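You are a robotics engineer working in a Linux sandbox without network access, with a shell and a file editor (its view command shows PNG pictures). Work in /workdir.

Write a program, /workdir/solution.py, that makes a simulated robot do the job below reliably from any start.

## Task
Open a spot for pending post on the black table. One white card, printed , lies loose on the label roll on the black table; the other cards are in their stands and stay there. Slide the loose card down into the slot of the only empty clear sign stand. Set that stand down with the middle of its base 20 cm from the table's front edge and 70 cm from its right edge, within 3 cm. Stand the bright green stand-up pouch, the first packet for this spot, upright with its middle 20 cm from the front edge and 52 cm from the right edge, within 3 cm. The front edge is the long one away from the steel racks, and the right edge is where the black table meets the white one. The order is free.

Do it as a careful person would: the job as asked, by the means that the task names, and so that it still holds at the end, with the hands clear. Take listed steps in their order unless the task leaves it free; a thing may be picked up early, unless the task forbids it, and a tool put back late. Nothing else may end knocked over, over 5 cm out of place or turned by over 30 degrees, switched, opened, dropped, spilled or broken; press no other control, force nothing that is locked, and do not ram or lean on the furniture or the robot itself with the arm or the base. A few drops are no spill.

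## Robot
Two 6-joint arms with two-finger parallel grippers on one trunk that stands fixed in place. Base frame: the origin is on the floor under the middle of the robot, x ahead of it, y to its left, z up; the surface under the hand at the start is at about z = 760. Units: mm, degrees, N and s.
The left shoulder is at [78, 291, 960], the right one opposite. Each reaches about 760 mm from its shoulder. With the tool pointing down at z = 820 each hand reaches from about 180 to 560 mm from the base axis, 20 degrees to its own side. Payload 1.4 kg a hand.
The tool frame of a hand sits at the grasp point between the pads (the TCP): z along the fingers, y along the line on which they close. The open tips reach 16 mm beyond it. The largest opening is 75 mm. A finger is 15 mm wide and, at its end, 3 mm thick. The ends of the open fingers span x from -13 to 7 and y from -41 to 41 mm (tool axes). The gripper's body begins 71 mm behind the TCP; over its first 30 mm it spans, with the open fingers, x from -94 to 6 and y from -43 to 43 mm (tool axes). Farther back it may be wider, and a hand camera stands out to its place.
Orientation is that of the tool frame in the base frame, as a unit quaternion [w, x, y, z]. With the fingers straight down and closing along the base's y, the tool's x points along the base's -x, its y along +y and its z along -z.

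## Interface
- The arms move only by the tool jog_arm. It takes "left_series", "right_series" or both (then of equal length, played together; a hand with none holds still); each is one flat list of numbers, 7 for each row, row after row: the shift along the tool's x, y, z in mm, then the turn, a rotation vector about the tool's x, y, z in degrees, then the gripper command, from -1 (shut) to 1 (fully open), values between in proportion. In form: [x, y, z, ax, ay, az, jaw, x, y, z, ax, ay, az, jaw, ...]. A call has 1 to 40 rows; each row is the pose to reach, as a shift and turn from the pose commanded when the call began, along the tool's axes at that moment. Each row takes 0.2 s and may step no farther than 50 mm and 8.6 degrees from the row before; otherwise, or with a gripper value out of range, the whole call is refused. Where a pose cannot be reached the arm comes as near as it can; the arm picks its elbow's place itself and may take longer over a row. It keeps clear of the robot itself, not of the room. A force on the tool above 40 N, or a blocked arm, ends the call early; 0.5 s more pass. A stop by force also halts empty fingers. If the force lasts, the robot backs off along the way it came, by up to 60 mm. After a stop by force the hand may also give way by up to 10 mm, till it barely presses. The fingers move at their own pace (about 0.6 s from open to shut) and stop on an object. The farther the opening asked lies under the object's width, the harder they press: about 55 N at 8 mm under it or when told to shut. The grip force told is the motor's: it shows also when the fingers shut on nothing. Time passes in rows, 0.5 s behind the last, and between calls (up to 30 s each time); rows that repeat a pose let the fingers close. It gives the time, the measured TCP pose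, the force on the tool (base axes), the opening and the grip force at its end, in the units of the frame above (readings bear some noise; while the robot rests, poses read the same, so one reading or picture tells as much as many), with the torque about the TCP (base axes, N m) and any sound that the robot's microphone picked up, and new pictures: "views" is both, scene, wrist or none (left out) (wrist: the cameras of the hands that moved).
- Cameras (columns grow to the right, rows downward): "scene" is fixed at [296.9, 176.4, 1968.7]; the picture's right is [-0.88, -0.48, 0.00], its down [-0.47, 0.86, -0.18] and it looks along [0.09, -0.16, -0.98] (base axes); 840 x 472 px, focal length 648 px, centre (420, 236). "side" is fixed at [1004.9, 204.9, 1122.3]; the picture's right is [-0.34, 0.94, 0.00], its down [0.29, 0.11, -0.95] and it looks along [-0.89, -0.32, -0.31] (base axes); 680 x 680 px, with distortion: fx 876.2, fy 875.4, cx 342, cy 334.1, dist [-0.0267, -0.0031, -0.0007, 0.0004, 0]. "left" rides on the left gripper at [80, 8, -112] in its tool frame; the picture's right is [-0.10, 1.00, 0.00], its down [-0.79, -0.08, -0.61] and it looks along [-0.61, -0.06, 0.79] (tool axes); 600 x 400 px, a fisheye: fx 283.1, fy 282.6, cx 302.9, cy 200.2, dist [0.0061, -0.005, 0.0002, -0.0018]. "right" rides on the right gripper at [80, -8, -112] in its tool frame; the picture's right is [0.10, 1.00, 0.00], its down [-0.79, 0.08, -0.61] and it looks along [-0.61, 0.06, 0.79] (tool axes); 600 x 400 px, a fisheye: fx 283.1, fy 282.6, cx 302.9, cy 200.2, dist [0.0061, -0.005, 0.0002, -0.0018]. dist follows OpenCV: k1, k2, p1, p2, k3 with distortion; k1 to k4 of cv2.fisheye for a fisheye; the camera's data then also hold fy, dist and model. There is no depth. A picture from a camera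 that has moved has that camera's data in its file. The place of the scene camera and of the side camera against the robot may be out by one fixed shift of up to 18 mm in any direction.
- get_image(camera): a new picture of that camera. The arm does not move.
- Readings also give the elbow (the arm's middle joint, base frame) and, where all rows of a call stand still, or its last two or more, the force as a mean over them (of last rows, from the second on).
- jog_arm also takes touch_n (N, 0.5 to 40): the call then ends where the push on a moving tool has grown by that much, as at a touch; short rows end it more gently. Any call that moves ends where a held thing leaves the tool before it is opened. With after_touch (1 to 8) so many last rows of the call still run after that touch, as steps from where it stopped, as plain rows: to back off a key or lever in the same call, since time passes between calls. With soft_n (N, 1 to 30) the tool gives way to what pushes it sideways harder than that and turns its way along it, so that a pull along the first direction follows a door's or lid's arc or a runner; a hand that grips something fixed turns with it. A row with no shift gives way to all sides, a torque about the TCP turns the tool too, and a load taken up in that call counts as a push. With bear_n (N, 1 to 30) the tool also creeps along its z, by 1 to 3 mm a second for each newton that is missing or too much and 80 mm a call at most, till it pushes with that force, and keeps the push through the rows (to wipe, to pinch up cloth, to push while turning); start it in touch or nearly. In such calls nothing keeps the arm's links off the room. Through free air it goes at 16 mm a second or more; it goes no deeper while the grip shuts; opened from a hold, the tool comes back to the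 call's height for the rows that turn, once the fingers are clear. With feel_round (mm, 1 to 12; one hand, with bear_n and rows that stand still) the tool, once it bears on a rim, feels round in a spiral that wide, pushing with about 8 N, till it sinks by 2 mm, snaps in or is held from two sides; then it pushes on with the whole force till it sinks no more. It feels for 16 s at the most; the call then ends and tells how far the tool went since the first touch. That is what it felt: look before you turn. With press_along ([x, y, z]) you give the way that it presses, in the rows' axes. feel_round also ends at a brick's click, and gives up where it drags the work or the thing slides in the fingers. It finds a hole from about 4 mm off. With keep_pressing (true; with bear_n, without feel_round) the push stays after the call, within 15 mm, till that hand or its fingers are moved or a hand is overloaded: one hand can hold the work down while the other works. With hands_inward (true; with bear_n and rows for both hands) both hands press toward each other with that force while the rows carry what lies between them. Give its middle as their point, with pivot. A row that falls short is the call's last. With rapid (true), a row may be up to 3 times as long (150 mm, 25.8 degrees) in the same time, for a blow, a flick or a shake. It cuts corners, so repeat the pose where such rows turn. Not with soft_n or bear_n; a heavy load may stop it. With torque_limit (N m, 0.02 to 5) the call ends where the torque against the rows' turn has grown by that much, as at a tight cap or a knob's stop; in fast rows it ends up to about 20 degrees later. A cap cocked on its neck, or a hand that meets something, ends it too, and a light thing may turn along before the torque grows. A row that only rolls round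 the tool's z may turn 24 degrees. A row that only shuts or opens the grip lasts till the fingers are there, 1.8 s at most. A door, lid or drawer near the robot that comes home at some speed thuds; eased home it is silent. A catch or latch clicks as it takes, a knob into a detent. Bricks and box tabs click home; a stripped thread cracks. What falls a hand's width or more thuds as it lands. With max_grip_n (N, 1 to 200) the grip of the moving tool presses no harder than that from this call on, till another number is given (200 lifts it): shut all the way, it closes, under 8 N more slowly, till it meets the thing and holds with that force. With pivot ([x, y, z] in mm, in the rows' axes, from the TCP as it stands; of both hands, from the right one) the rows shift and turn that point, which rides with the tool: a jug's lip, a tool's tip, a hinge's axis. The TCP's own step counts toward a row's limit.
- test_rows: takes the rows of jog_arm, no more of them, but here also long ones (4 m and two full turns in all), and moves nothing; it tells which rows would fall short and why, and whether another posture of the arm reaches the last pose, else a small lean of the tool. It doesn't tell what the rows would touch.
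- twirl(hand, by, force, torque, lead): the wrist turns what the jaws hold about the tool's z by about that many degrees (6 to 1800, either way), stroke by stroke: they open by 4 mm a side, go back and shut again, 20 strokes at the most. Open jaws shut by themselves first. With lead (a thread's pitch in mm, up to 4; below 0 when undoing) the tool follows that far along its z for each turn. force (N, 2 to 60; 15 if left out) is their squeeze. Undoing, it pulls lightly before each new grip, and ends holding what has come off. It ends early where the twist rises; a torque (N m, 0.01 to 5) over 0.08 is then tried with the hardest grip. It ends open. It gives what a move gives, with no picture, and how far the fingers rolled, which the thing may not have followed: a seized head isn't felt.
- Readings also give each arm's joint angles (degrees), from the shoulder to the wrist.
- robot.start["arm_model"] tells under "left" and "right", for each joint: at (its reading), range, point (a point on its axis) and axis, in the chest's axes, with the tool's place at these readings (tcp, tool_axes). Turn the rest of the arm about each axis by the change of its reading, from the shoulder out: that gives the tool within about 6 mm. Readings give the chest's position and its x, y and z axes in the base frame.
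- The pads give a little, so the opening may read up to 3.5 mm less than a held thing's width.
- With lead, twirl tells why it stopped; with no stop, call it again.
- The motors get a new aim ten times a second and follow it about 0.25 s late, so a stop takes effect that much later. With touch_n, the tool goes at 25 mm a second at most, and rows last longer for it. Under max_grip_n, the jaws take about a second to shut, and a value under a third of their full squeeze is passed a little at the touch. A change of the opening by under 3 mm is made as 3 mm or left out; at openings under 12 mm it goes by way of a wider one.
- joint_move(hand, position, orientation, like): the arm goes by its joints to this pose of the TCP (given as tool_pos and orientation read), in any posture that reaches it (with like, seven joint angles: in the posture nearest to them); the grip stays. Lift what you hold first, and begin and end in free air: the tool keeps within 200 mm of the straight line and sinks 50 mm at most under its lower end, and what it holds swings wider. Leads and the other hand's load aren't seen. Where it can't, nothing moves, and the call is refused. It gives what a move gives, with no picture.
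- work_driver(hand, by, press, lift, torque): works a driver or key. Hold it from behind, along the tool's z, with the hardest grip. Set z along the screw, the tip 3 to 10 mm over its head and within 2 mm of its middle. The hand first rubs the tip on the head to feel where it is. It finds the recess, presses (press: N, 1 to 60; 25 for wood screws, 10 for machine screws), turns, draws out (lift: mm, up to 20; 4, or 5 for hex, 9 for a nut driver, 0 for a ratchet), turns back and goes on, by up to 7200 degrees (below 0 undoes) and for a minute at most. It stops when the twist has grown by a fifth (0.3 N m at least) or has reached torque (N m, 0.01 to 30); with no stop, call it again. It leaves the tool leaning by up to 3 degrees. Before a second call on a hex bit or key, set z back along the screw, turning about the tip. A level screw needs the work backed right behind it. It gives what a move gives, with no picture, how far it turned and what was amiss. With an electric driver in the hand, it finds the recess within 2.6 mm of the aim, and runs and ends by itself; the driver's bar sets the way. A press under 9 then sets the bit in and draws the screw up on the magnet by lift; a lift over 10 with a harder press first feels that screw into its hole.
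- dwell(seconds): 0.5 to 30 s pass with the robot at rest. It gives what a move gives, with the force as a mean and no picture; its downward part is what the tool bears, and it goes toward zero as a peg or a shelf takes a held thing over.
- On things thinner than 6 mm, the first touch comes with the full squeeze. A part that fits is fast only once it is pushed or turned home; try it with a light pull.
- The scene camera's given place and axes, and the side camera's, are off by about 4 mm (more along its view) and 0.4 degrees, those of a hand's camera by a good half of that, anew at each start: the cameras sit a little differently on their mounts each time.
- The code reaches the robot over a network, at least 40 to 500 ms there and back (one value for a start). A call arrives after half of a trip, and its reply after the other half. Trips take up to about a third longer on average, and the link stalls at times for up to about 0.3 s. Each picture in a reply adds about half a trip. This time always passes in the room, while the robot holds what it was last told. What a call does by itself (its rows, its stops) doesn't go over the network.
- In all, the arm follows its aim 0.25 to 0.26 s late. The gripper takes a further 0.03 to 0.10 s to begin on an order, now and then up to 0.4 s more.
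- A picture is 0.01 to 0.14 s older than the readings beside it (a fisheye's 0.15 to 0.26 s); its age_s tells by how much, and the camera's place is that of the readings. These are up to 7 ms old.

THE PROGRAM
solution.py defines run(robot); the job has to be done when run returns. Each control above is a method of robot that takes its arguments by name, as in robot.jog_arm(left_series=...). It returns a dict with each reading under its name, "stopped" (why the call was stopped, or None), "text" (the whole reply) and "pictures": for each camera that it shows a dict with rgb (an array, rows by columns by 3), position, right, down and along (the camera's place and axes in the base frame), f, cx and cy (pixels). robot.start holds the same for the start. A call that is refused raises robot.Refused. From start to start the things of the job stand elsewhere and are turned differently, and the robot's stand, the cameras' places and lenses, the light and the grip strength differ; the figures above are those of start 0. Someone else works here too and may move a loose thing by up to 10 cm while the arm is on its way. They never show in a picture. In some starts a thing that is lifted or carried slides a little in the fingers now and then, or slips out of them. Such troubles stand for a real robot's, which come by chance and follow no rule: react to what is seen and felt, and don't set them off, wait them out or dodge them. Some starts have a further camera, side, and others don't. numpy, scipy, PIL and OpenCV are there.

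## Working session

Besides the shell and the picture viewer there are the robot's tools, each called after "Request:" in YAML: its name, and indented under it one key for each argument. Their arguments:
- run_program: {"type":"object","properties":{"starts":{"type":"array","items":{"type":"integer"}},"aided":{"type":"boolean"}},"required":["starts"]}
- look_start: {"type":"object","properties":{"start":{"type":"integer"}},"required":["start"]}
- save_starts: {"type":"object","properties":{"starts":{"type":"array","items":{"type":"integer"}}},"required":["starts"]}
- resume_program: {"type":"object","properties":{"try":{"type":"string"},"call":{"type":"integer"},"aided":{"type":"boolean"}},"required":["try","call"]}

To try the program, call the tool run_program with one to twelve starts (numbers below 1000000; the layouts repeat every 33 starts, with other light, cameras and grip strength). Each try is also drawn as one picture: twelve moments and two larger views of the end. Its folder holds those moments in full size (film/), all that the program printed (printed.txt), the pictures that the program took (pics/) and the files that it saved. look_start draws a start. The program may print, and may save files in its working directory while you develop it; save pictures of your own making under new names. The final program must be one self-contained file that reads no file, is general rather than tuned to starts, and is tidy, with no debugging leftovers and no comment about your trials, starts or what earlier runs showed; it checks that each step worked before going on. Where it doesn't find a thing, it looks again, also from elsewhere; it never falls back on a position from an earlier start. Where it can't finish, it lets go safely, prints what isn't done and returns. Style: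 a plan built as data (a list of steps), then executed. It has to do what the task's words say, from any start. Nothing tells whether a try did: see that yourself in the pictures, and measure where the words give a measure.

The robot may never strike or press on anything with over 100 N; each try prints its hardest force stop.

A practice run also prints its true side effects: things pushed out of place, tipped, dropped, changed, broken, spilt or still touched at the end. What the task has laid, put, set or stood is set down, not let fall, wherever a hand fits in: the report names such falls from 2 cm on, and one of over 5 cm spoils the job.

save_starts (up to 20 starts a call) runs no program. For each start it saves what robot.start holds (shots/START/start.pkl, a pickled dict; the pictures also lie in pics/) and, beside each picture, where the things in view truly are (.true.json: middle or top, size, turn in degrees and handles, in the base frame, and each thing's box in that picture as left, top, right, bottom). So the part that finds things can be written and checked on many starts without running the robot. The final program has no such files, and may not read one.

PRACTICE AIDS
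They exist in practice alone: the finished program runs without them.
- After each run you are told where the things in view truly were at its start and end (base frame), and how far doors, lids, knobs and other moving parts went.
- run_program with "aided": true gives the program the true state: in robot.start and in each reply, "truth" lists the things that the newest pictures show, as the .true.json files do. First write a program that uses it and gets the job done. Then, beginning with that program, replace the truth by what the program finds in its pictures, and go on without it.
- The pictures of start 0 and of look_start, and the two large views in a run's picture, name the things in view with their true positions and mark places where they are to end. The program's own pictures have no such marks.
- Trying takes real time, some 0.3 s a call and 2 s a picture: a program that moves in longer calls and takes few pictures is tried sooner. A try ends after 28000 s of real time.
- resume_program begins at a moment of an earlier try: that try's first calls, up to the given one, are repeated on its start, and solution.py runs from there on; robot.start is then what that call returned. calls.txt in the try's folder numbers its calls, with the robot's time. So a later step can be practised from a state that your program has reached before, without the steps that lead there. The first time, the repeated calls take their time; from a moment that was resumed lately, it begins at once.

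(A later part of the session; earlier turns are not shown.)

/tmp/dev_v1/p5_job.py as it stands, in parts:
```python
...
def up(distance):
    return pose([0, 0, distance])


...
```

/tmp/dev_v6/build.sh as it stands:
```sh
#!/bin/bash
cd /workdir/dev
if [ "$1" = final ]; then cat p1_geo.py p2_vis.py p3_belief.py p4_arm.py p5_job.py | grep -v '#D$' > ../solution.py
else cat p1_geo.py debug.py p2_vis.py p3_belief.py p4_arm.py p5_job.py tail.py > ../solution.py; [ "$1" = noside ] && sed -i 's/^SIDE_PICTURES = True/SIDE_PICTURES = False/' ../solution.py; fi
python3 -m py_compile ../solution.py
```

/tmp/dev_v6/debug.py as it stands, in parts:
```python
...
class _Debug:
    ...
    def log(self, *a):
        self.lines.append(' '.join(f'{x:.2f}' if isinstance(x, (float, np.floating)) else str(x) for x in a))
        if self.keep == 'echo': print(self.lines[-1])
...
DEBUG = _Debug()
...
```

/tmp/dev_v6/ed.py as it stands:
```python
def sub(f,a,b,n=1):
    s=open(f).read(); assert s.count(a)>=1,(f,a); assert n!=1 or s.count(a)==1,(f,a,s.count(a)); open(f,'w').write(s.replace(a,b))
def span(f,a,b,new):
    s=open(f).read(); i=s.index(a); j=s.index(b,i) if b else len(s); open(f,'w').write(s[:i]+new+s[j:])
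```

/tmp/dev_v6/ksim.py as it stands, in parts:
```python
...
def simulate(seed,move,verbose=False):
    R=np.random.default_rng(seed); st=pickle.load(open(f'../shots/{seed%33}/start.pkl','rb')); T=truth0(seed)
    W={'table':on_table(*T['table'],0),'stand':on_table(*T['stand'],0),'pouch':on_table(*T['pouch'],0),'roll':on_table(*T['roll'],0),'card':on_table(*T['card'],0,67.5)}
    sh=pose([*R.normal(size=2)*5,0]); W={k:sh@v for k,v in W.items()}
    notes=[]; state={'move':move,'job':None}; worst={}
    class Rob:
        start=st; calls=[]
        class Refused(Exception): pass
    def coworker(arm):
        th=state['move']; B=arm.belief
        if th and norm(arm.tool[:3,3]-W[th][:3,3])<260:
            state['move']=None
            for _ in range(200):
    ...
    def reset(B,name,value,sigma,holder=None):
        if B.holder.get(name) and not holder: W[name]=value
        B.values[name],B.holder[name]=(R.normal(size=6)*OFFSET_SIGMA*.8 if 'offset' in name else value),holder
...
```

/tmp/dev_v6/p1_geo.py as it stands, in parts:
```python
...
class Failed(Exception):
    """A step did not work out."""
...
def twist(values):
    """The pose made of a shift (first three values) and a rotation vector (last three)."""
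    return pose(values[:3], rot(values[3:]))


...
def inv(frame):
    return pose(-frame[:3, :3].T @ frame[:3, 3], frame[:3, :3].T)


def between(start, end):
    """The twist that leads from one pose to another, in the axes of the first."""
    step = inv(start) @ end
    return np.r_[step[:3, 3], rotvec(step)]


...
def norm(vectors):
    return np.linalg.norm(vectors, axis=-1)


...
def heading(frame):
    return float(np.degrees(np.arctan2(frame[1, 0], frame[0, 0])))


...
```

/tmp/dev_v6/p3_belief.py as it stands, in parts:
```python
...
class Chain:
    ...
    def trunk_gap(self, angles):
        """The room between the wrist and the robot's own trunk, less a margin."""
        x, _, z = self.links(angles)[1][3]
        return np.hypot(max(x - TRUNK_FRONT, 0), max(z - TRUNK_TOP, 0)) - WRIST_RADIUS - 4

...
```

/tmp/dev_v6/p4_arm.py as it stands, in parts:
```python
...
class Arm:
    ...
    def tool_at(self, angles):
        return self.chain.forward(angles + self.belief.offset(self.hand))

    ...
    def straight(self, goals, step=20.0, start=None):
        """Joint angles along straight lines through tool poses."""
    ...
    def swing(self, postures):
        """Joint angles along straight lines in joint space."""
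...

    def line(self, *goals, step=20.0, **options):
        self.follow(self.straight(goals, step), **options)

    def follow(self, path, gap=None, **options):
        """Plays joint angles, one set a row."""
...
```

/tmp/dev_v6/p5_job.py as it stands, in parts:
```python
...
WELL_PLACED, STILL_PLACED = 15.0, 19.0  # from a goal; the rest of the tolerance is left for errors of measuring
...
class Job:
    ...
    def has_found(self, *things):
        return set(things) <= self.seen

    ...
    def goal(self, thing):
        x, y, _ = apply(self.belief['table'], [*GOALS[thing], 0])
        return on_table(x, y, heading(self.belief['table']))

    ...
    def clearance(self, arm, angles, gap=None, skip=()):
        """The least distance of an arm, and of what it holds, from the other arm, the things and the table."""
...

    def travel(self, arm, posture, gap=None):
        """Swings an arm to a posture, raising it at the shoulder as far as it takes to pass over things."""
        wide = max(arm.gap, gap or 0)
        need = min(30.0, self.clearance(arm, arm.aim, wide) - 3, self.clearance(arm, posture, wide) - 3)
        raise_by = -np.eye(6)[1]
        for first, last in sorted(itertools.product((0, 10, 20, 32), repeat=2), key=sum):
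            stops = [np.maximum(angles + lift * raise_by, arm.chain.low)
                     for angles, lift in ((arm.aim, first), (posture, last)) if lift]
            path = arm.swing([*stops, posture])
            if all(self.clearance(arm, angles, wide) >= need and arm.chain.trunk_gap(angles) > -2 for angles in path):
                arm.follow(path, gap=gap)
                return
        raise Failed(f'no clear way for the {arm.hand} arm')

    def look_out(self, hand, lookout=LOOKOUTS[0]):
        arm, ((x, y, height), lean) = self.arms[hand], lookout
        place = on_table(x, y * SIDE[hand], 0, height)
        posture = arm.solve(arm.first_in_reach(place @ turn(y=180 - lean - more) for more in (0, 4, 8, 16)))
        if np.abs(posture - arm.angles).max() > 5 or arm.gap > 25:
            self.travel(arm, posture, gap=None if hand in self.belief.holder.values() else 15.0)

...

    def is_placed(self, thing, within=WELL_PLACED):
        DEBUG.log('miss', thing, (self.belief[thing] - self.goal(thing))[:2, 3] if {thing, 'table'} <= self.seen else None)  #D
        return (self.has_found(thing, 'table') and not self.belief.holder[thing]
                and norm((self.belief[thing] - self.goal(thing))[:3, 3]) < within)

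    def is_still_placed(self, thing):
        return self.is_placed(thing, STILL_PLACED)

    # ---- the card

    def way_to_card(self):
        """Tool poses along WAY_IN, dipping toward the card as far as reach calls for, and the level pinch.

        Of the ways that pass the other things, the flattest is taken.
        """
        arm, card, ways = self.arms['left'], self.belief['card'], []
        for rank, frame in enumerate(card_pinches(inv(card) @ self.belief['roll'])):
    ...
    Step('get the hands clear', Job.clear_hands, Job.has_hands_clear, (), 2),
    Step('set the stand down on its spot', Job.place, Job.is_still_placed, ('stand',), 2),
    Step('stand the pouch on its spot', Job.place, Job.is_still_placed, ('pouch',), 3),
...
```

```bash
cd /workdir/dev; python3 ksim.py 300 300 roll 2>&1 | grep -v "^see\|^miss" | head -24 | cut -c1-170
```

```text
STEP find the card, the stand and the pouch
STEP find the table's edges
STEP set the stand down on its spot
route 18.00 [[388.0, 28.0, 0.0], [439.0, 155.0, 0.0]]
STEP stand the pouch on its spot
route 18.00 [[327.0, -110.0, 0.0], [439.0, -25.0, 0.0]]
STEP bring the card to the stand
pinch [(array([ 41.5, -10. ]), 0)]
pinch [(array([ 41.5, -10. ]), 0)]
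Trouble: no clear way for the left arm
TROUBLE no clear way for the left arm @ bring_card travel
Trouble: no clear way for the left arm
TROUBLE no clear way for the left arm @ recover put_card_back views_around look_out travel
Trouble: no clear way for the left arm
TROUBLE no clear way for the left arm @ bring_card travel
Trouble: no clear way for the left arm
TROUBLE no clear way for the left arm @ recover put_card_back views_around look_out travel
Trouble: no clear way for the left arm
TROUBLE no clear way for the left arm @ bring_card travel
Trouble: no clear way for the left arm
TROUBLE no clear way for the left arm @ recover put_card_back views_around look_out travel
STEP slide the card into the slot
Trouble: no clear way for the left arm
TROUBLE no clear way for the left arm @ insert_card bring_card travel
```

```bash
cd /workdir/dev; python3 - <<'EOF'
from ed import *
f='p5_job.py'
span(f,"    def travel(self, arm, posture","    def look_out",'''    def travel(self, arm, posture, gap=None):
        """Swings an arm to a posture by the lowest way that passes everything."""
        wide = max(arm.gap, gap or 0)
        need = min(30.0, self.clearance(arm, arm.aim, wide) - 3, self.clearance(arm, posture, wide) - 3)
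        for path in arm.ways_to(posture):
            if all(self.clearance(arm, angles, wide) >= need and arm.chain.trunk_gap(angles) > -2 for angles in path):
                arm.follow(path, gap=gap)
                return
        raise Failed(f'no clear way for the {arm.hand} arm')

''')
span(f,"    def is_placed(self, thing","    # ---- the card",'''    def is_near_goal(self, thing, within=STILL_PLACED):
        DEBUG.log('miss', thing, (self.belief[thing] - self.goal(thing))[:2, 3] if {thing, 'table'} <= self.seen else None)  #D
        return (self.has_found(thing, 'table') and not self.belief.holder[thing]
                and norm((self.belief[thing] - self.goal(thing))[:3, 3]) < within)

    def is_placed(self, thing):
        """Well on its spot and square to the table, which leaves the hand its way to the card and to the slot."""
        if not self.is_near_goal(thing, WELL_PLACED):
            return False
        return abs((heading(inv(self.goal(thing)) @ self.belief[thing]) + 90) % 180 - 90) < 8

''')
sub(f,"Job.is_still_placed","Job.is_near_goal",2)
f='p4_arm.py'
sub(f,"    def line(self, *goals",'''    def ways_to(self, posture):
        """Paths to a posture: direct, then raised ever more at the shoulder, then all that after rising straight up."""
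        for rise in (0, 60, 120):
            lead = self.straight([up(rise) @ self.tool_at(self.aim)]) if rise else []
            for lifts in sorted(itertools.product((0, 10, 20, 32), repeat=2), key=sum):
                stops = [np.maximum(angles - lift * np.eye(6)[1], self.chain.low)
                         for angles, lift in zip(([self.aim, *lead][-1], posture), lifts) if lift]
                yield self.swing([*lead, *stops, posture])

    def line(self, *goals''')
f='ksim.py'
sub(f,"if B.holder.get(name) and not holder: W[name]=value","if B.holder.get(name) and not holder: W[name]=value@(twist(R.uniform(-1,1,6)*[13,13,0,0,0,7]) if move=='noise' and name!='card' else np.eye(4)); notes.append(f'{name}{between(value,W[name])[[0,1,5]].round()}')")
sub(f,"state={'move':move,","state={'move':None if move=='noise' else move,")
EOF
./build.sh noside; python3 ksim.py 299 300 roll | cut -c1-200; python3 ksim.py 149 150 stand; (timeout 500 python3 ksim.py 400 465 noise > /tmp/k1 2>&1 & timeout 500 python3 ksim.py 466 531 noise > /tmp/k2 2>&1; wait); sed 's/Trouble: //g; s/  */ /g' /tmp/k[12] | cut -c1-200
```

```text
150 [ 240. -490.] ['moved stand [85. 49.] 13', 'stand[0. 0. 0.]', 'pouch[0. 0. 0.]'] {} ['Trouble: the left arm cannot reach that far', 'Trouble: the card is not in the slot', 'Not done: bring the card to the stand; slide the card into the slot; get the card all the way down']  13s
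513 [ 240. -490.] ['stand[ 9. -8. -6.]', 'pouch[-6. 13. 4.]'] {} ['the left arm cannot reach that far', 'the card is not in the slot', 'Not done: bring the card to the stand; slide the card into the s
```

```bash
cd /workdir && wc -l dev/*.py && cat dev/build.sh
```

```text
    88 dev/base.py
    10 dev/cmp.py
    37 dev/debug.py
    14 dev/drill1.py
    21 dev/e1.py
    36 dev/e2.py
     4 dev/ed.py
    30 dev/ev.py
    15 dev/gaps.py
    69 dev/ksim.py
    19 dev/lagdata.py
    34 dev/lib.py
    15 dev/miss.py
     4 dev/mkev.py
    33 dev/mot0.py
    14 dev/moves.py
   123 dev/p1_geo.py
   445 dev/p2_vis.py
   250 dev/p3_belief.py
   197 dev/p4_arm.py
   598 dev/p5_job.py
    12 dev/pics.py
    19 dev/rel.py
    13 dev/show.py
    12 dev/slides.py
    23 dev/t1.py
    17 dev/t10.py
     9 dev/t11.py
    18 dev/t12.py
     8 dev/t13.py
    14 dev/t14.py
    10 dev/t15.py
    19 dev/t16.py
    15 dev/t17.py
     5 dev/t18.py
    19 dev/t19.py
    21 dev/t2.py
    10 dev/t20.py
    17 dev/t3.py
     8 dev/t4.py
    19 dev/t5.py
    21 dev/t6.py
    15 dev/t7.py
    35 dev/t8.py
    14 dev/t9.py
    29 dev/tail.py
    56 dev/vis0.py
    15 dev/x1.py
    10 dev/zoom.py
  2539 total
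#!/bin/bash
cd /workdir/dev
if [ "$1" = final ]; then cat p1_geo.py p2_vis.py p3_belief.py p4_arm.py p5_job.py | grep -v '#D$' > ../solution.py
else cat p1_geo.py debug.py p2_vis.py p3_belief.py p4_arm.py p5_job.py tail.py > ../solution.py; [ "$1" = noside ] && sed -i 's/^SIDE_PICTURES = True/SIDE_PICTURES = False/' ../solution.py; fi
python3 -m py_compile ../solution.py
```

```bash
cd /workdir && cat dev/p5_job.py
```

```text
# ---------------------------------------------------------------- ways to hold the things

FINGERTIP = 16.0
FINGER_EDGE = np.linspace((-8, 0, FINGERTIP), (-58, 0, FINGERTIP - 60), 61)  # the sloping one
FINGER_PAD = np.array([(x, 0, z) for first, _, z in FINGER_EDGE for x in np.arange(first, 7)])  # a point per mm2
LEAST_PINCHED = 60  # mm2 of the card
SIDE = {'left': 1, 'right': -1}
OTHER = {'left': 'right', 'right': 'left'}
# Tool axes for pinching a sheet whose x runs away from the hand and whose z is its face, camera outermost.
PINCH = {hand: pose(axes=[[0, 0, 1], [side, 0, 0], [0, side, 0]]) for hand, side in SIDE.items()}

Grasp = namedtuple('Grasp', 'hand frame gap force approach')


def stand_grasps():
    """Pinches of the panel between its rails, best first."""
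    for hand, swing in itertools.product(('left', 'right'), (0, 15, -15, 30, -30)):
        frame = MOUTH @ pose([14, 3 * SIDE[hand], -1.5]) @ turn(z=-swing * SIDE[hand]) @ PINCH[hand]
        yield Grasp(hand, frame, 36.0, 200, 52.0)


def pouch_grasps():
    """Gentle grips across the upper half of the pouch, best first."""
    for lean, hand, flip in itertools.product((10, 20, -5, 28, 36, -20), ('right', 'left'), (0, 180)):
        place = pose([-lean / 4, 0, POUCH_HEIGHT - 52 + abs(lean) / 4.5])
        yield Grasp(hand, turn(z=flip) @ place @ turn(y=180 - lean), 58.0, 12, 78.0)


def card_pinches(roll):
    """Level pinches of the card's top left corner that just pass the roll, all in the card's frame."""
    for swing in (-10, 0, 10, -20, 20, -35, 35):
        for across in np.arange(34, 56, 0.5):
            frame = pose([-23, across, 0]) @ turn(z=swing) @ PINCH['left'] @ back(FINGERTIP)
            if norm(apply(inv(roll) @ frame, FINGER_EDGE)[:, :2]).min() > ROLL_RADIUS:
                if (distance_to('card', inv(frame), FINGER_PAD) < 0).sum() > LEAST_PINCHED:
                    yield frame
                break


GRASPS = {'stand': stand_grasps, 'pouch': pouch_grasps}


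# ---------------------------------------------------------------- the job

CARRY_HEIGHT, CARRY_LEG = 26.0, 45
MOST_MOVED = 150.0   # by someone else, between two looks
WELL_PLACED, STILL_PLACED = 15.0, 19.0  # from a goal; the rest of the tolerance is left for errors of measuring
# Tool places and forward leans of a left hand that looks at the table. The first keeps the scene camera's view free.
LOOKOUTS = [((225, 440, 270), 9), ((300, 470, 270), 10), ((260, 320, 270), 10), ((350, 100, 255), 12)]

# From the pinch of the card, in the tool's axes: where the hand looks at it, and the way in from there.
WAY_IN = [(-35, 95, -20), (0, 30, -23), (0, 0, -21), (0, 0, 0)]
CARD_GAP, CARD_LIFT = 24.0, 40.0
LEVEL_POSTURE = np.array([40.0, 50, 120, -70, 90, -90])

# The card goes in by its lower left corner: the corner's place in MOUTH, the card's skew and its twist.
LEADING_CORNER = pose([CARD_HEIGHT / 2, CARD_WIDTH / 2, 0])
Stroke = namedtuple('Stroke', 'depth across height skew twist')
HOVER = Stroke(-22, 34, 12, 12, 3)
THREADING = [
    [Stroke(-6, 34.5, 7, 12, 3)],                                   # over the open middle of the slot
    [Stroke(9, 34.5, 6, 12, 3), Stroke(9, 34.5, -1.2, 12, 3)],      # corner onto the panel
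    [Stroke(9, 46, -1.2, 12, 2)],                                   # along it under the left lip
    [Stroke(9, 46.5, 0.5, 7.5, -1.2), Stroke(11, 46.5, 0.5, 0, -1.2),
     Stroke(24, 45.5, 1, 0, 0)],                                    # the other corner under the right lip
]
SUNK = Stroke(50, 45.3, 1.3, 0, 0)


class Job:
    def __init__(self, robot):
        self.robot = robot
        self.belief = Belief(robot.start)
        self.arms = {hand: Arm(robot, self.belief, hand) for hand in MOUNTS}
        self.seen = set()  # the things that were found since they were last touched
        self.in_slot = self.at_home = False
        self.taken = None  # the way by which the hand came to the card, and the pinch

    # ---- looking

    def view(self, camera):
        reply = self.robot.get_image(camera=camera)
        DEBUG.truth = reply.get('truth'); DEBUG.snaps[len(self.robot.calls)] = (self.belief.snapshot(), dict(self.belief.angles), dict(self.belief.gaps))  #D
        return View(camera, reply['pictures'][camera], self.belief.gaps.get(camera))

    def find(self, view, thing, within=MOST_MOVED):
        score = self.belief.find(view, thing, within)
        DEBUG.seen(self, view, thing, score)  #D
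        if score:
            self.seen.add(thing)
        return score > 0

    def views_around(self):
        """Pictures of the table with the arms out of the way, then from one place after the other."""
        for hand in self.arms:
            self.look_out(hand)
        yield self.view('scene')
        for lookout, hand in itertools.product(LOOKOUTS, ('right', 'left')):
            self.look_out(OTHER[hand])
            self.look_out(hand, lookout)
            yield self.view(hand)

    def locate(self, *things):
        self.seen -= set(things)
        for view in self.views_around():
            within = MOST_MOVED if view.camera in self.arms else np.inf
            missing = [thing for thing in things if not self.find(view, thing, within)]
            self.refine(view, [thing for thing in ('pouch', 'table', 'card') if thing not in things])
            things = missing
            if not missing:
                return
        raise Failed('could not find the ' + ' or the '.join(things))

    def has_found(self, *things):
        return set(things) <= self.seen

    def refine(self, view, things):
        """Learns about cameras and arms from known things. The roll shows only as a rim under the card."""
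        belief = self.belief
        for thing in things:
            if thing in self.seen and not (thing == 'card' and self.in_slot):
                belief.observe(view, thing)
                DEBUG.seen(self, view, thing, DEBUG.last[2])  #D
        if 'card' in self.seen and not belief.holder['card'] and not self.in_slot:
            if 'roll' not in belief or norm((belief['roll'] - belief['card'])[:2, 3]) > ROLL_RADIUS / 2:
                belief.reset('roll', on_table(*belief['card'][:2, 3], 0), (14, 14, 0, 0, 0, 0))
            belief.observe(view, 'roll')
            DEBUG.seen(self, view, 'roll', DEBUG.last[2])  #D

    def glance(self, camera):
        """Takes note of whatever has moved, as far as one picture shows it. Returns what it shows in place."""
        belief, view, in_place = self.belief, self.view(camera), set()
        for thing in sorted(self.seen - {'table'}, key=lambda thing: (bool(belief.holder[thing]), thing)):
            if belief.in_view(view, thing) and not (thing == 'card' and self.in_slot):
                before = belief[thing]
                if self.find(view, thing) and norm(between(before, belief[thing])) < 6:
                    in_place.add(thing)
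        self.refine(view, [])
        return in_place

    def survey(self, table):
        """The right hand looks for the table's corner, and the scene camera has to bear that out."""
        belief = self.belief
        for lookout in LOOKOUTS:
            self.look_out('left')
            self.look_out('right', lookout)
            view, before = self.view('right'), belief.snapshot()
            belief.observe(view, 'pouch')
            DEBUG.seen(self, view, 'pouch', DEBUG.last[2])  #D
            if belief.find(view, table) and belief.observe(self.view('scene'), table):
                DEBUG.seen(self, view, 'table', DEBUG.last[2])  #D
                self.seen.add(table)
                self.refine(view, ['card'])
                self.refine(self.view('left'), ['stand', 'pouch', 'card'])
                return
            DEBUG.log('TROUBLE table', DEBUG.last)  #D
            belief.restore(before)
        raise Failed("could not find the table's corner")

    def goal(self, thing):
        x, y, _ = apply(self.belief['table'], [*GOALS[thing], 0])
        return on_table(x, y, heading(self.belief['table']))

    # ---- moving about

    def clearance(self, arm, angles, gap=None, skip=()):
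        """The least distance of an arm, and of what it holds, from the other arm, the things and the table."""
        belief = self.belief
        points, radii = arm.balls(angles, gap)
        known = [thing for thing in BOXES if thing in belief]
        for thing in known:
            if belief.holder[thing] == arm.hand:
                load = apply(arm.tool_at(angles) @ belief.values[thing], skin(thing))
                points, radii = np.vstack([points, load]), np.r_[radii, np.zeros(len(load))]
        distances = [distance_to(thing, belief[thing], points) for thing in known
                     if thing not in skip and belief.holder[thing] != arm.hand]
        return min((np.min([points[:, 2] - TABLE_Z, *distances], 0) - radii).min(),
                   gap_between((points, radii), belief.balls(OTHER[arm.hand])) - 10)

    def travel(self, arm, posture, gap=None):
        """Swings an arm to a posture by the lowest way that passes everything."""
        wide = max(arm.gap, gap or 0)
        need = min(30.0, self.clearance(arm, arm.aim, wide) - 3, self.clearance(arm, posture, wide) - 3)
        for path in arm.ways_to(posture):
            if all(self.clearance(arm, angles, wide) >= need and arm.chain.trunk_gap(angles) > -2 for angles in path):
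                arm.follow(path, gap=gap)
                return
        raise Failed(f'no clear way for the {arm.hand} arm')

    def look_out(self, hand, lookout=LOOKOUTS[0]):
        arm, ((x, y, height), lean) = self.arms[hand], lookout
        place = on_table(x, y * SIDE[hand], 0, height)
        posture = arm.solve(arm.first_in_reach(place @ turn(y=180 - lean - more) for more in (0, 4, 8, 16)))
        if np.abs(posture - arm.angles).max() > 5 or arm.gap > 25:
            self.travel(arm, posture, gap=None if hand in self.belief.holder.values() else 15.0)

    def watch(self, arm, target, eye, busy):
        """Brings a hand's camera as near to a place as it can get, looking at a target past the fingers.

        It leaves room for the other arm in all the postures in which that one will be busy.
        """
        other = self.arms[OTHER[arm.hand]]
        taken = [other.balls(posture) for posture in busy]

        def faults(angles):
            camera = arm.tool_at(angles) @ MOUNTS[arm.hand]
            bearing = unit(apply(inv(camera), target)) - unit([0, -0.42, 1])
            own = arm.balls(angles)
            room = min(self.clearance(arm, angles) + 10, *(gap_between(own, balls) for balls in taken))
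            return np.r_[(camera[:3, 3] - eye) / 25, bearing * [4, 25, 10], (angles - arm.chain.at) / 90,
                         max(0.0, 42 - room) / 3]

        starts = [np.array([35, 45, 60, 25, 60, roll], float) for roll in (-90, 0, 90)]
        best = min((least_squares(faults, start, bounds=(arm.chain.low, arm.chain.high), max_nfev=25)
                    for start in starts), key=lambda result: result.cost)
        DEBUG.log('watch', best.x, best.cost, (arm.tool_at(best.x) @ MOUNTS[arm.hand])[:3, 3] - target)  #D
        self.travel(arm, best.x)

    def withdraw(self, arm, distance):
        """Backs a hand out along its fingers, bearing off as far as the arm's reach calls for."""
        backed = arm.tool_at(arm.aim) @ back(distance)
        asides = np.array([(0, 0, 0), (-0.25, 0, 0), (0.3, 0, 0.3), (-0.5, 0, 0), (0.6, 0, 0.6), (1, 0, 1)])
        arm.line(arm.first_in_reach(pose(aside) @ backed for aside in distance * asides), step=10)

    # ---- the stand and the pouch

    def load(self, thing):
        return [thing, 'card'] if thing == 'stand' and self.in_slot else [thing]

    def choose_grasp(self, thing, target):
        """The first grasp that an arm can take and carry to the target with room to spare, else the roomiest."""
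        options = []
        for grasp in GRASPS[thing]():
            arm = self.arms[grasp.hand]
            tools = [self.belief[thing] @ grasp.frame @ back(grasp.approach + away) for away in (-30, 25)]
            tools += [pose([4, 0, lift]) @ place @ grasp.frame
                      for place in (self.belief[thing], target) for lift in (-4, CARRY_HEIGHT + 3)]
            if all(arm.reaches(tool, arm.chain.at) for tool in tools):
                room = min(self.clearance(arm, arm.solve(tool, arm.chain.at), grasp.gap, self.load(thing))
                           for tool in tools)
                options.append((min(room, 6), -len(options), grasp))
                if room >= 6:
                    break
        if not options or max(options)[0] < 0:
            raise Failed(f'no way to grasp the {thing}')
        return max(options)[2]

    def room_for(self, thing, places):
        """The least distance of a thing from the others, were it at these places."""
        points = np.array([apply(place, skin(thing)) for place in places])
        return min((distance_to(other, self.belief[other], points).min() for other in BOXES
                    if other in self.belief and other not in self.load(thing)), default=np.inf)

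    def carry_route(self, thing, start, target):
        """Poses that take a thing round the others just over the table or, failing that, over them."""
        ends = np.array([[*place[:2, 3], heading(place)] for place in (start, target)])

        def room(spots):
            return self.room_for(thing, [on_table(*spot, CARRY_HEIGHT) for spot in spots])

        need = min(18.0, room(ends) - 2)
        routes = [ends]
        for axis, line in itertools.product((0, 1), range(-200, 201, 20)):
            bends = ends.copy()
            bends[:, axis] = ends[0, axis] + line
            routes.append(np.array([ends[0], *bends, ends[1]]))
        for route in sorted(routes, key=lambda spots: norm(np.diff(spots[:, :2], axis=0)).sum()):
            if room(np.vstack([np.linspace(a, b, 14) for a, b in zip(route, route[1:])])) >= need:
                DEBUG.log('route', need, route.round().tolist())  #D
                return [on_table(*spot, CARRY_HEIGHT) for spot in route]
        DEBUG.log('route over')  #D
        return [on_table(*spot, CARRY_HEIGHT + (POUCH_HEIGHT if thing == 'stand' else ROLL_HEIGHT)) for spot in ends]

    def reach_for(self, thing, target):
        """Brings a hand up to a thing, starting over for as long as things turn out to have moved."""
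        for _ in range(4):
            if self.room_for(thing, [target]) < 0:
                raise Failed(f'the spot for the {thing} is not free')
            grasp = self.choose_grasp(thing, target)
            arm = self.arms[grasp.hand]
            self.look_out(OTHER[arm.hand])
            aimed = self.belief[thing] @ grasp.frame
            self.travel(arm, arm.solve(aimed @ back(grasp.approach + 20), arm.chain.at), gap=grasp.gap)
            for nearer in (True, False):
                view = self.view(arm.hand)
                if nearer and thing not in self.glance('scene'):
                    self.belief.loosen(thing, (15, 15, 0, 0, 0, 4))
< truncated lines 290-292 >
...ed, self.belief[thing] @ grasp.frame
                if norm(between(before, aimed)) > 22:
                    break
                if self.clearance(arm, arm.solve(aimed), grasp.gap, self.load(thing)) < -4:
                    break
                if not nearer:
                    return grasp
                arm.line(aimed @ back(grasp.approach), step=12)
        raise Failed(f'the {thing} does not stay in place')

    def check_held(self, arm, thing):
        if arm.gap < 1.2 or not self.find(self.view(arm.hand), thing):
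            raise Failed(f'the {thing} is not in the hand')

    def holding_at(self, thing, spot):
        """The tool's pose that holds a thing at a spot, leaning back a little if the arm's reach calls for it."""
        arm, grip = self.arms[self.belief.holder[thing]], inv(self.belief.values[thing])
        return arm.first_in_reach(pose(spot[:3, 3], rot([0, -lean, 0]) @ spot[:3, :3]) @ grip
                                  for lean in (0, 2, 4, -3, 7, 10))

    def carry(self, thing, tools, step):
        """Moves a held thing in short legs, and no farther once the gap of the fingers tells of a slide."""
        belief = self.belief
        arm = self.arms[belief.holder[thing]]
        path, gap, rows = arm.straight(tools, step), arm.gap, CARRY_LEG // step
        for first in range(0, len(path), rows):
            arm.follow(path[first:first + rows])
            if abs(arm.gap - gap) > 3:
                lower = up(-(belief[thing][2, 3] - TABLE_Z) * 0.7) @ belief[thing]
                belief.reset(thing, inv(arm.tool) @ lower, (8, 8, 4, 1, 1, 3), arm.hand)
                self.find(self.view(OTHER[arm.hand]), thing)
                raise Failed(f'the {thing} slid in the fingers')

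    def place(self, thing):
        belief, target = self.belief, self.goal(thing)
        if thing not in self.seen:
            self.locate(thing)
        grasp = self.reach_for(thing, target)
        arm, start = self.arms[grasp.hand], belief[thing]
        arm.line(start @ grasp.frame, step=12)
        arm.grip(0.0, max_grip_n=grasp.force)
        belief.reset(thing, inv(arm.tool) @ start, (3, 3, 2, 2, 2, 3), arm.hand)
        self.carry(thing, [up(CARRY_HEIGHT) @ arm.tool], step=6)
        self.check_held(arm, thing)
        self.glance('scene')
        self.carry(thing, [self.holding_at(thing, spot) for spot in self.carry_route(thing, start, target)], step=15)
        self.check_held(arm, thing)
        if thing == 'pouch':
            belief.loosen(thing, (8, 3, 0, 0, 0, 0))  # the hand's own camera sees only one end of it
        self.glance(OTHER[arm.hand])
        self.set_down(thing, self.goal(thing))
        self.find(self.view(arm.hand), thing)
        self.locate('stand', 'pouch')

    def set_down(self, thing, spot):
        belief = self.belief
        arm, grasp = self.arms[belief.holder[thing]], next(GRASPS[thing]())
        if arm.gap >= 1.2:
            arm.line(self.holding_at(thing, up(-2) @ spot), step=5)
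        arm.grip(grasp.gap)
        belief.reset(thing, spot, (9, 9, 0, 0, 0, 4))
        self.seen.discard(thing)
        self.withdraw(arm, grasp.approach + 10)

    def is_near_goal(self, thing, within=STILL_PLACED):
        DEBUG.log('miss', thing, (self.belief[thing] - self.goal(thing))[:2, 3] if {thing, 'table'} <= self.seen else None)  #D
        return (self.has_found(thing, 'table') and not self.belief.holder[thing]
                and norm((self.belief[thing] - self.goal(thing))[:3, 3]) < within)

    def is_placed(self, thing):
        """Well on its spot and square to the table, which leaves the hand its way to the card and to the slot."""
        if not self.is_near_goal(thing, WELL_PLACED):
            return False
        return abs((heading(inv(self.goal(thing)) @ self.belief[thing]) + 90) % 180 - 90) < 8

    # ---- the card

    def way_to_card(self):
        """Tool poses along WAY_IN, dipping toward the card as far as reach calls for, and the level pinch.

        Of the ways that pass the other things, the flattest is taken.
        """
        arm, card, ways = self.arms['left'], self.belief['card'], []
        for rank, frame in enumerate(card_pinches(inv(card) @ self.belief['roll'])):
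            try:
                tools = [arm.first_in_reach((card @ frame @ pose(spot) @ up(FINGERTIP) @ turn(x=dip) @ back(FINGERTIP)
                                             for dip in range(0, 27, 2)), LEVEL_POSTURE) for spot in WAY_IN]
                path = arm.straight(tools, 10, arm.solve(tools[0], LEVEL_POSTURE))
            except Failed:
                continue
            room = min(self.clearance(arm, angles, CARD_GAP, skip=('card', 'roll')) for angles in path)
            dip = between(card @ frame, tools[-1])[3]
            if room > -2 and dip < 19:
                ways.append((dip + 3 * rank + 2 * max(0, 5 - room), tools, frame))
        if not ways:
            raise Failed('no clear way to pinch the card')
        DEBUG.log('pinch', [(between(np.eye(4), w[2] @ up(FINGERTIP) @ inv(PINCH['left']))[[1, 5]], round(w[0])) for w in sorted(ways, key=lambda way: way[0])[:1]])  #D
        return min(ways, key=lambda way: way[0])[1:]

    def take_card(self):
        """The left hand pinches the corner of the card that juts out over the roll."""
        belief, arm = self.belief, self.arms['left']
        self.locate('card')
        for _ in range(4):
            aimed = belief['card']
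            self.travel(arm, arm.solve(self.way_to_card()[0][0], LEVEL_POSTURE), gap=CARD_GAP)
            view = self.view('left')
            if not self.find(view, 'card'):
                raise Failed('lost sight of the card')
            self.refine(view, [])
            if norm(between(aimed, belief['card'])) < 20:
                break
        (*way, pinch), frame = self.taken = self.way_to_card()
        arm.line(*way, step=10)
        arm.settle(way[-1], within=4)
        arm.line(pinch, step=4)
        arm.settle(pinch, within=2)
        DEBUG.side(self)  #D
        arm.grip(0.0, max_grip_n=200)
        belief.reset('card', inv(frame), (2.5, 2.5, 0.5, 0.5, 0.5, 3), 'left')
        self.seen.discard('card')
        arm.line(up(CARD_LIFT) @ arm.tool, step=8)
        DEBUG.side(self)  #D

    def put_card_back(self):
        """Lays the card on the roll again, unless the scene camera shows that it never left."""
        belief, arm = self.belief, self.arms['left']
        (*way, pinch), frame = self.taken
        lay = pinch @ inv(frame)
        on_roll = on_table(*lay[:2, 3], heading(lay), ROLL_HEIGHT + CARD_THICKNESS / 2), (4, 4, 0, 0, 0, 4)
        view, held = next(self.views_around()), belief.snapshot()
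        belief.reset('card', *on_roll)
        if not self.find(view, 'card'):
            belief.restore(held)
            self.travel(arm, arm.solve(up(CARD_LIFT) @ pinch, LEVEL_POSTURE))
            arm.line(up(2) @ pinch, step=4)
            arm.grip(CARD_GAP)
            belief.reset('card', *on_roll)
            arm.line(*reversed(way), step=8)

    def over_slot(self, stroke):
        """The tool's pose that holds the card as a stroke asks."""
        corner = pose(stroke[:3]) @ turn(x=-stroke.twist) @ turn(z=-stroke.skew)
        return self.belief['stand'] @ MOUTH @ corner @ inv(LEADING_CORNER) @ inv(self.belief.values['card'])

    def card_in_slot(self):
        return between(self.belief['stand'] @ MOUTH, self.belief['card'] @ LEADING_CORNER)

    def watch_slot(self, tools):
        """Aims the right hand's camera at the slot, out of the way of the left hand at these poses."""
        target, eye = apply(self.belief['stand'], [(34, 0, 60), (95, -90, 220)])
        self.watch(self.arms['right'], target, eye, [self.arms['left'].solve(tool) for tool in tools])

    def look_at_slot(self):
        """Finds stand and card anew, as either gives way at a touch. Returns the picture of the card's face."""
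        self.belief.loosen('stand', (1.5, 1.5, 0, 0, 0, 1))
        self.belief.loosen('card', (0.5, 0.5, 0, 0, 0, 0.5))
        edge_on, face_on = self.view('left'), self.view('right')
        if not any([self.find(edge_on, 'stand'), self.find(face_on, 'stand')]):
            raise Failed('lost sight of the stand')
        if not self.find(face_on, 'card'):
            self.seen.discard('card')
            raise Failed('the card is not in the hand')
        DEBUG.log('rel', self.card_in_slot(), 'tip', between(self.belief.values['card'], up(FINGERTIP) @ inv(PINCH['left'])))  #D
        return face_on

    def under_lips(self, view):
        """The near lip must cover the card. The far one hardly shows, so there the card's height counts too."""
        depth, _, height = self.card_in_slot()[:3]
        far, near = lip_cover(view, inv(self.belief.camera(view.camera)) @ self.belief['card'], depth)
        DEBUG.log('cover', depth, height, far, near)  #D
        return bool(depth > 15 and near > 1.5 and (far > 1.0 or height < 3.0))

    def thread_card(self):
        arm = self.arms['left']
        for strokes in THREADING:
            for repeated in (strokes, strokes[-1:], strokes[-1:]):
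                arm.line(*map(self.over_slot, repeated), step=2.5)
                view = self.look_at_slot()
                if abs(self.card_in_slot()[1] - strokes[-1].across) < 2.2:
                    break
        if not self.under_lips(view):
            DEBUG.side(self)  #D
            raise Failed('the card missed the slot')

    def bring_card(self):
        belief, arm = self.belief, self.arms['left']
        if not belief.holder.get('card'):
            self.take_card()
        self.travel(arm, arm.solve(self.over_slot(HOVER)))
        if self.find(self.view('left'), 'stand') and norm(between(arm.tool, self.over_slot(HOVER))) > 12:
            self.travel(arm, arm.solve(self.over_slot(HOVER)))
        self.watch_slot([self.over_slot(strokes[-1]) for strokes in ([HOVER], *THREADING, [SUNK])])
        self.look_at_slot()

    def is_brought(self):
        return self.in_slot or bool(self.has_found('card', 'stand') and self.belief.holder['card']
                                    and norm(self.card_in_slot()[:3] - HOVER[:3]) < 20)

    def insert_card(self):
        belief, arm = self.belief, self.arms['left']
        if not self.is_brought():
            self.bring_card()
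        self.thread_card()
        arm.line(self.over_slot(SUNK), step=2.5)
        if not self.under_lips(self.look_at_slot()):
            raise Failed('the card missed the slot')
        arm.grip(14.0)
        belief.reset('card', belief['stand'] @ MOUTH @ pose([SLOT_DEPTH - CARD_HEIGHT / 2, 0, 1]), (5, 2, 1, 0, 0, 1))
        belief.shapes['stand'], self.in_slot = Stand(empty=False), True
        self.withdraw(arm, 45)
        self.check_card_home()

    def is_in_slot(self):
        return self.in_slot

    def check_card_home(self):
        self.at_home = self.under_lips(self.look_at_slot()) and bool(self.card_in_slot()[0] > SLOT_DEPTH - 3.5)

    def push_card_home(self):
        """The shut fingers push on the top edge of a card that has not slid all the way by itself."""
        belief, arm = self.belief, self.arms['left']
        if not self.in_slot:
            raise Failed('the card is not in the slot')
        pushed = belief['stand'] @ MOUTH @ pose([SLOT_DEPTH - CARD_HEIGHT, 10, 1]) @ PINCH['left'] @ back(FINGERTIP)
        self.watch_slot([pushed @ back(45), pushed])
        self.travel(arm, arm.solve(pushed @ back(45)), gap=0.0)
        arm.line(pushed, step=2.5)
        self.withdraw(arm, 45)
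        belief.loosen('card', (5, 1, 0, 0, 0, 1))
        self.check_card_home()

    def is_home(self):
        return self.at_home

    # ---- between and after the steps

    def recover(self):
        """Gets the hands clear after a mishap and looks at where things have got to."""
        belief = self.belief
        for thing in GOALS:
            if belief.holder.get(thing):
                self.set_down(thing, on_table(*belief[thing][:2, 3], heading(belief[thing])))
        if belief.holder.get('card'):
            arm, depth = self.arms['left'], self.card_in_slot()[0]
            if norm(self.card_in_slot()[:3]) < 100 and depth > HOVER.depth:
                drawn = pose((HOVER.depth - depth) * (belief['stand'] @ MOUTH)[:3, 0]) @ arm.tool
                arm.line(drawn, self.over_slot(HOVER), step=4)
            if 'card' in self.seen:
                self.seen.discard('stand')
                return
            self.put_card_back()
        for arm in self.arms.values():
            if self.clearance(arm, arm.angles) < 15:
                self.withdraw(arm, 60)
        self.locate('stand', 'pouch')

    def clear_hands(self):
        """Lays down whatever is still held, and looks at the table once more with the arms out of the way."""
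        if self.belief.holder.get('card'):
            self.put_card_back()
        self.recover()

    def has_hands_clear(self):
        return not any(self.belief.holder.values()) and all(
            self.clearance(arm, arm.angles) > 100 for arm in self.arms.values())


Step = namedtuple('Step', 'aim action check arguments tries')

PLAN = [
    Step('find the card, the stand and the pouch', Job.locate, Job.has_found, ('card', 'stand', 'pouch'), 2),
    Step("find the table's edges", Job.survey, Job.has_found, ('table',), 2),
    Step('set the stand down on its spot', Job.place, Job.is_placed, ('stand',), 5),
    Step('stand the pouch on its spot', Job.place, Job.is_placed, ('pouch',), 7),
    Step('bring the card to the stand', Job.bring_card, Job.is_brought, (), 3),
    Step('slide the card into the slot', Job.insert_card, Job.is_in_slot, (), 4),
    Step('get the card all the way down', Job.push_card_home, Job.is_home, (), 2),
    Step('get the hands clear', Job.clear_hands, Job.has_hands_clear, (), 2),
    Step('set the stand down on its spot', Job.place, Job.is_near_goal, ('stand',), 2),
    Step('stand the pouch on its spot', Job.place, Job.is_near_goal, ('pouch',), 3),
    Step('get the hands clear', Job.clear_hands, Job.has_hands_clear, (), 2),
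]


def attempt(job, action, *arguments):
    try:
        action(job, *arguments)
        return True
    except (Failed, job.robot.Refused) as trouble:
        print('Trouble:', trouble)
        import traceback; DEBUG.log('TROUBLE', trouble, '@', *[f.name for f in traceback.extract_tb(trouble.__traceback__)[1:]]); DEBUG.side(job)  #D
        return False


def run(robot):
    job, done = Job(robot), {}
    for step in PLAN:
        DEBUG.log('STEP', step.aim)  #D
        for _ in range(step.tries):
            if step.check(job, *step.arguments):
                break
            if not attempt(job, step.action, *step.arguments):
                attempt(job, Job.recover)
        done[step.aim] = step.check(job, *step.arguments)
    missing = [aim for aim, worked in done.items() if not worked]
    print('Not done: ' + '; '.join(missing) if missing else 'Done.')
```

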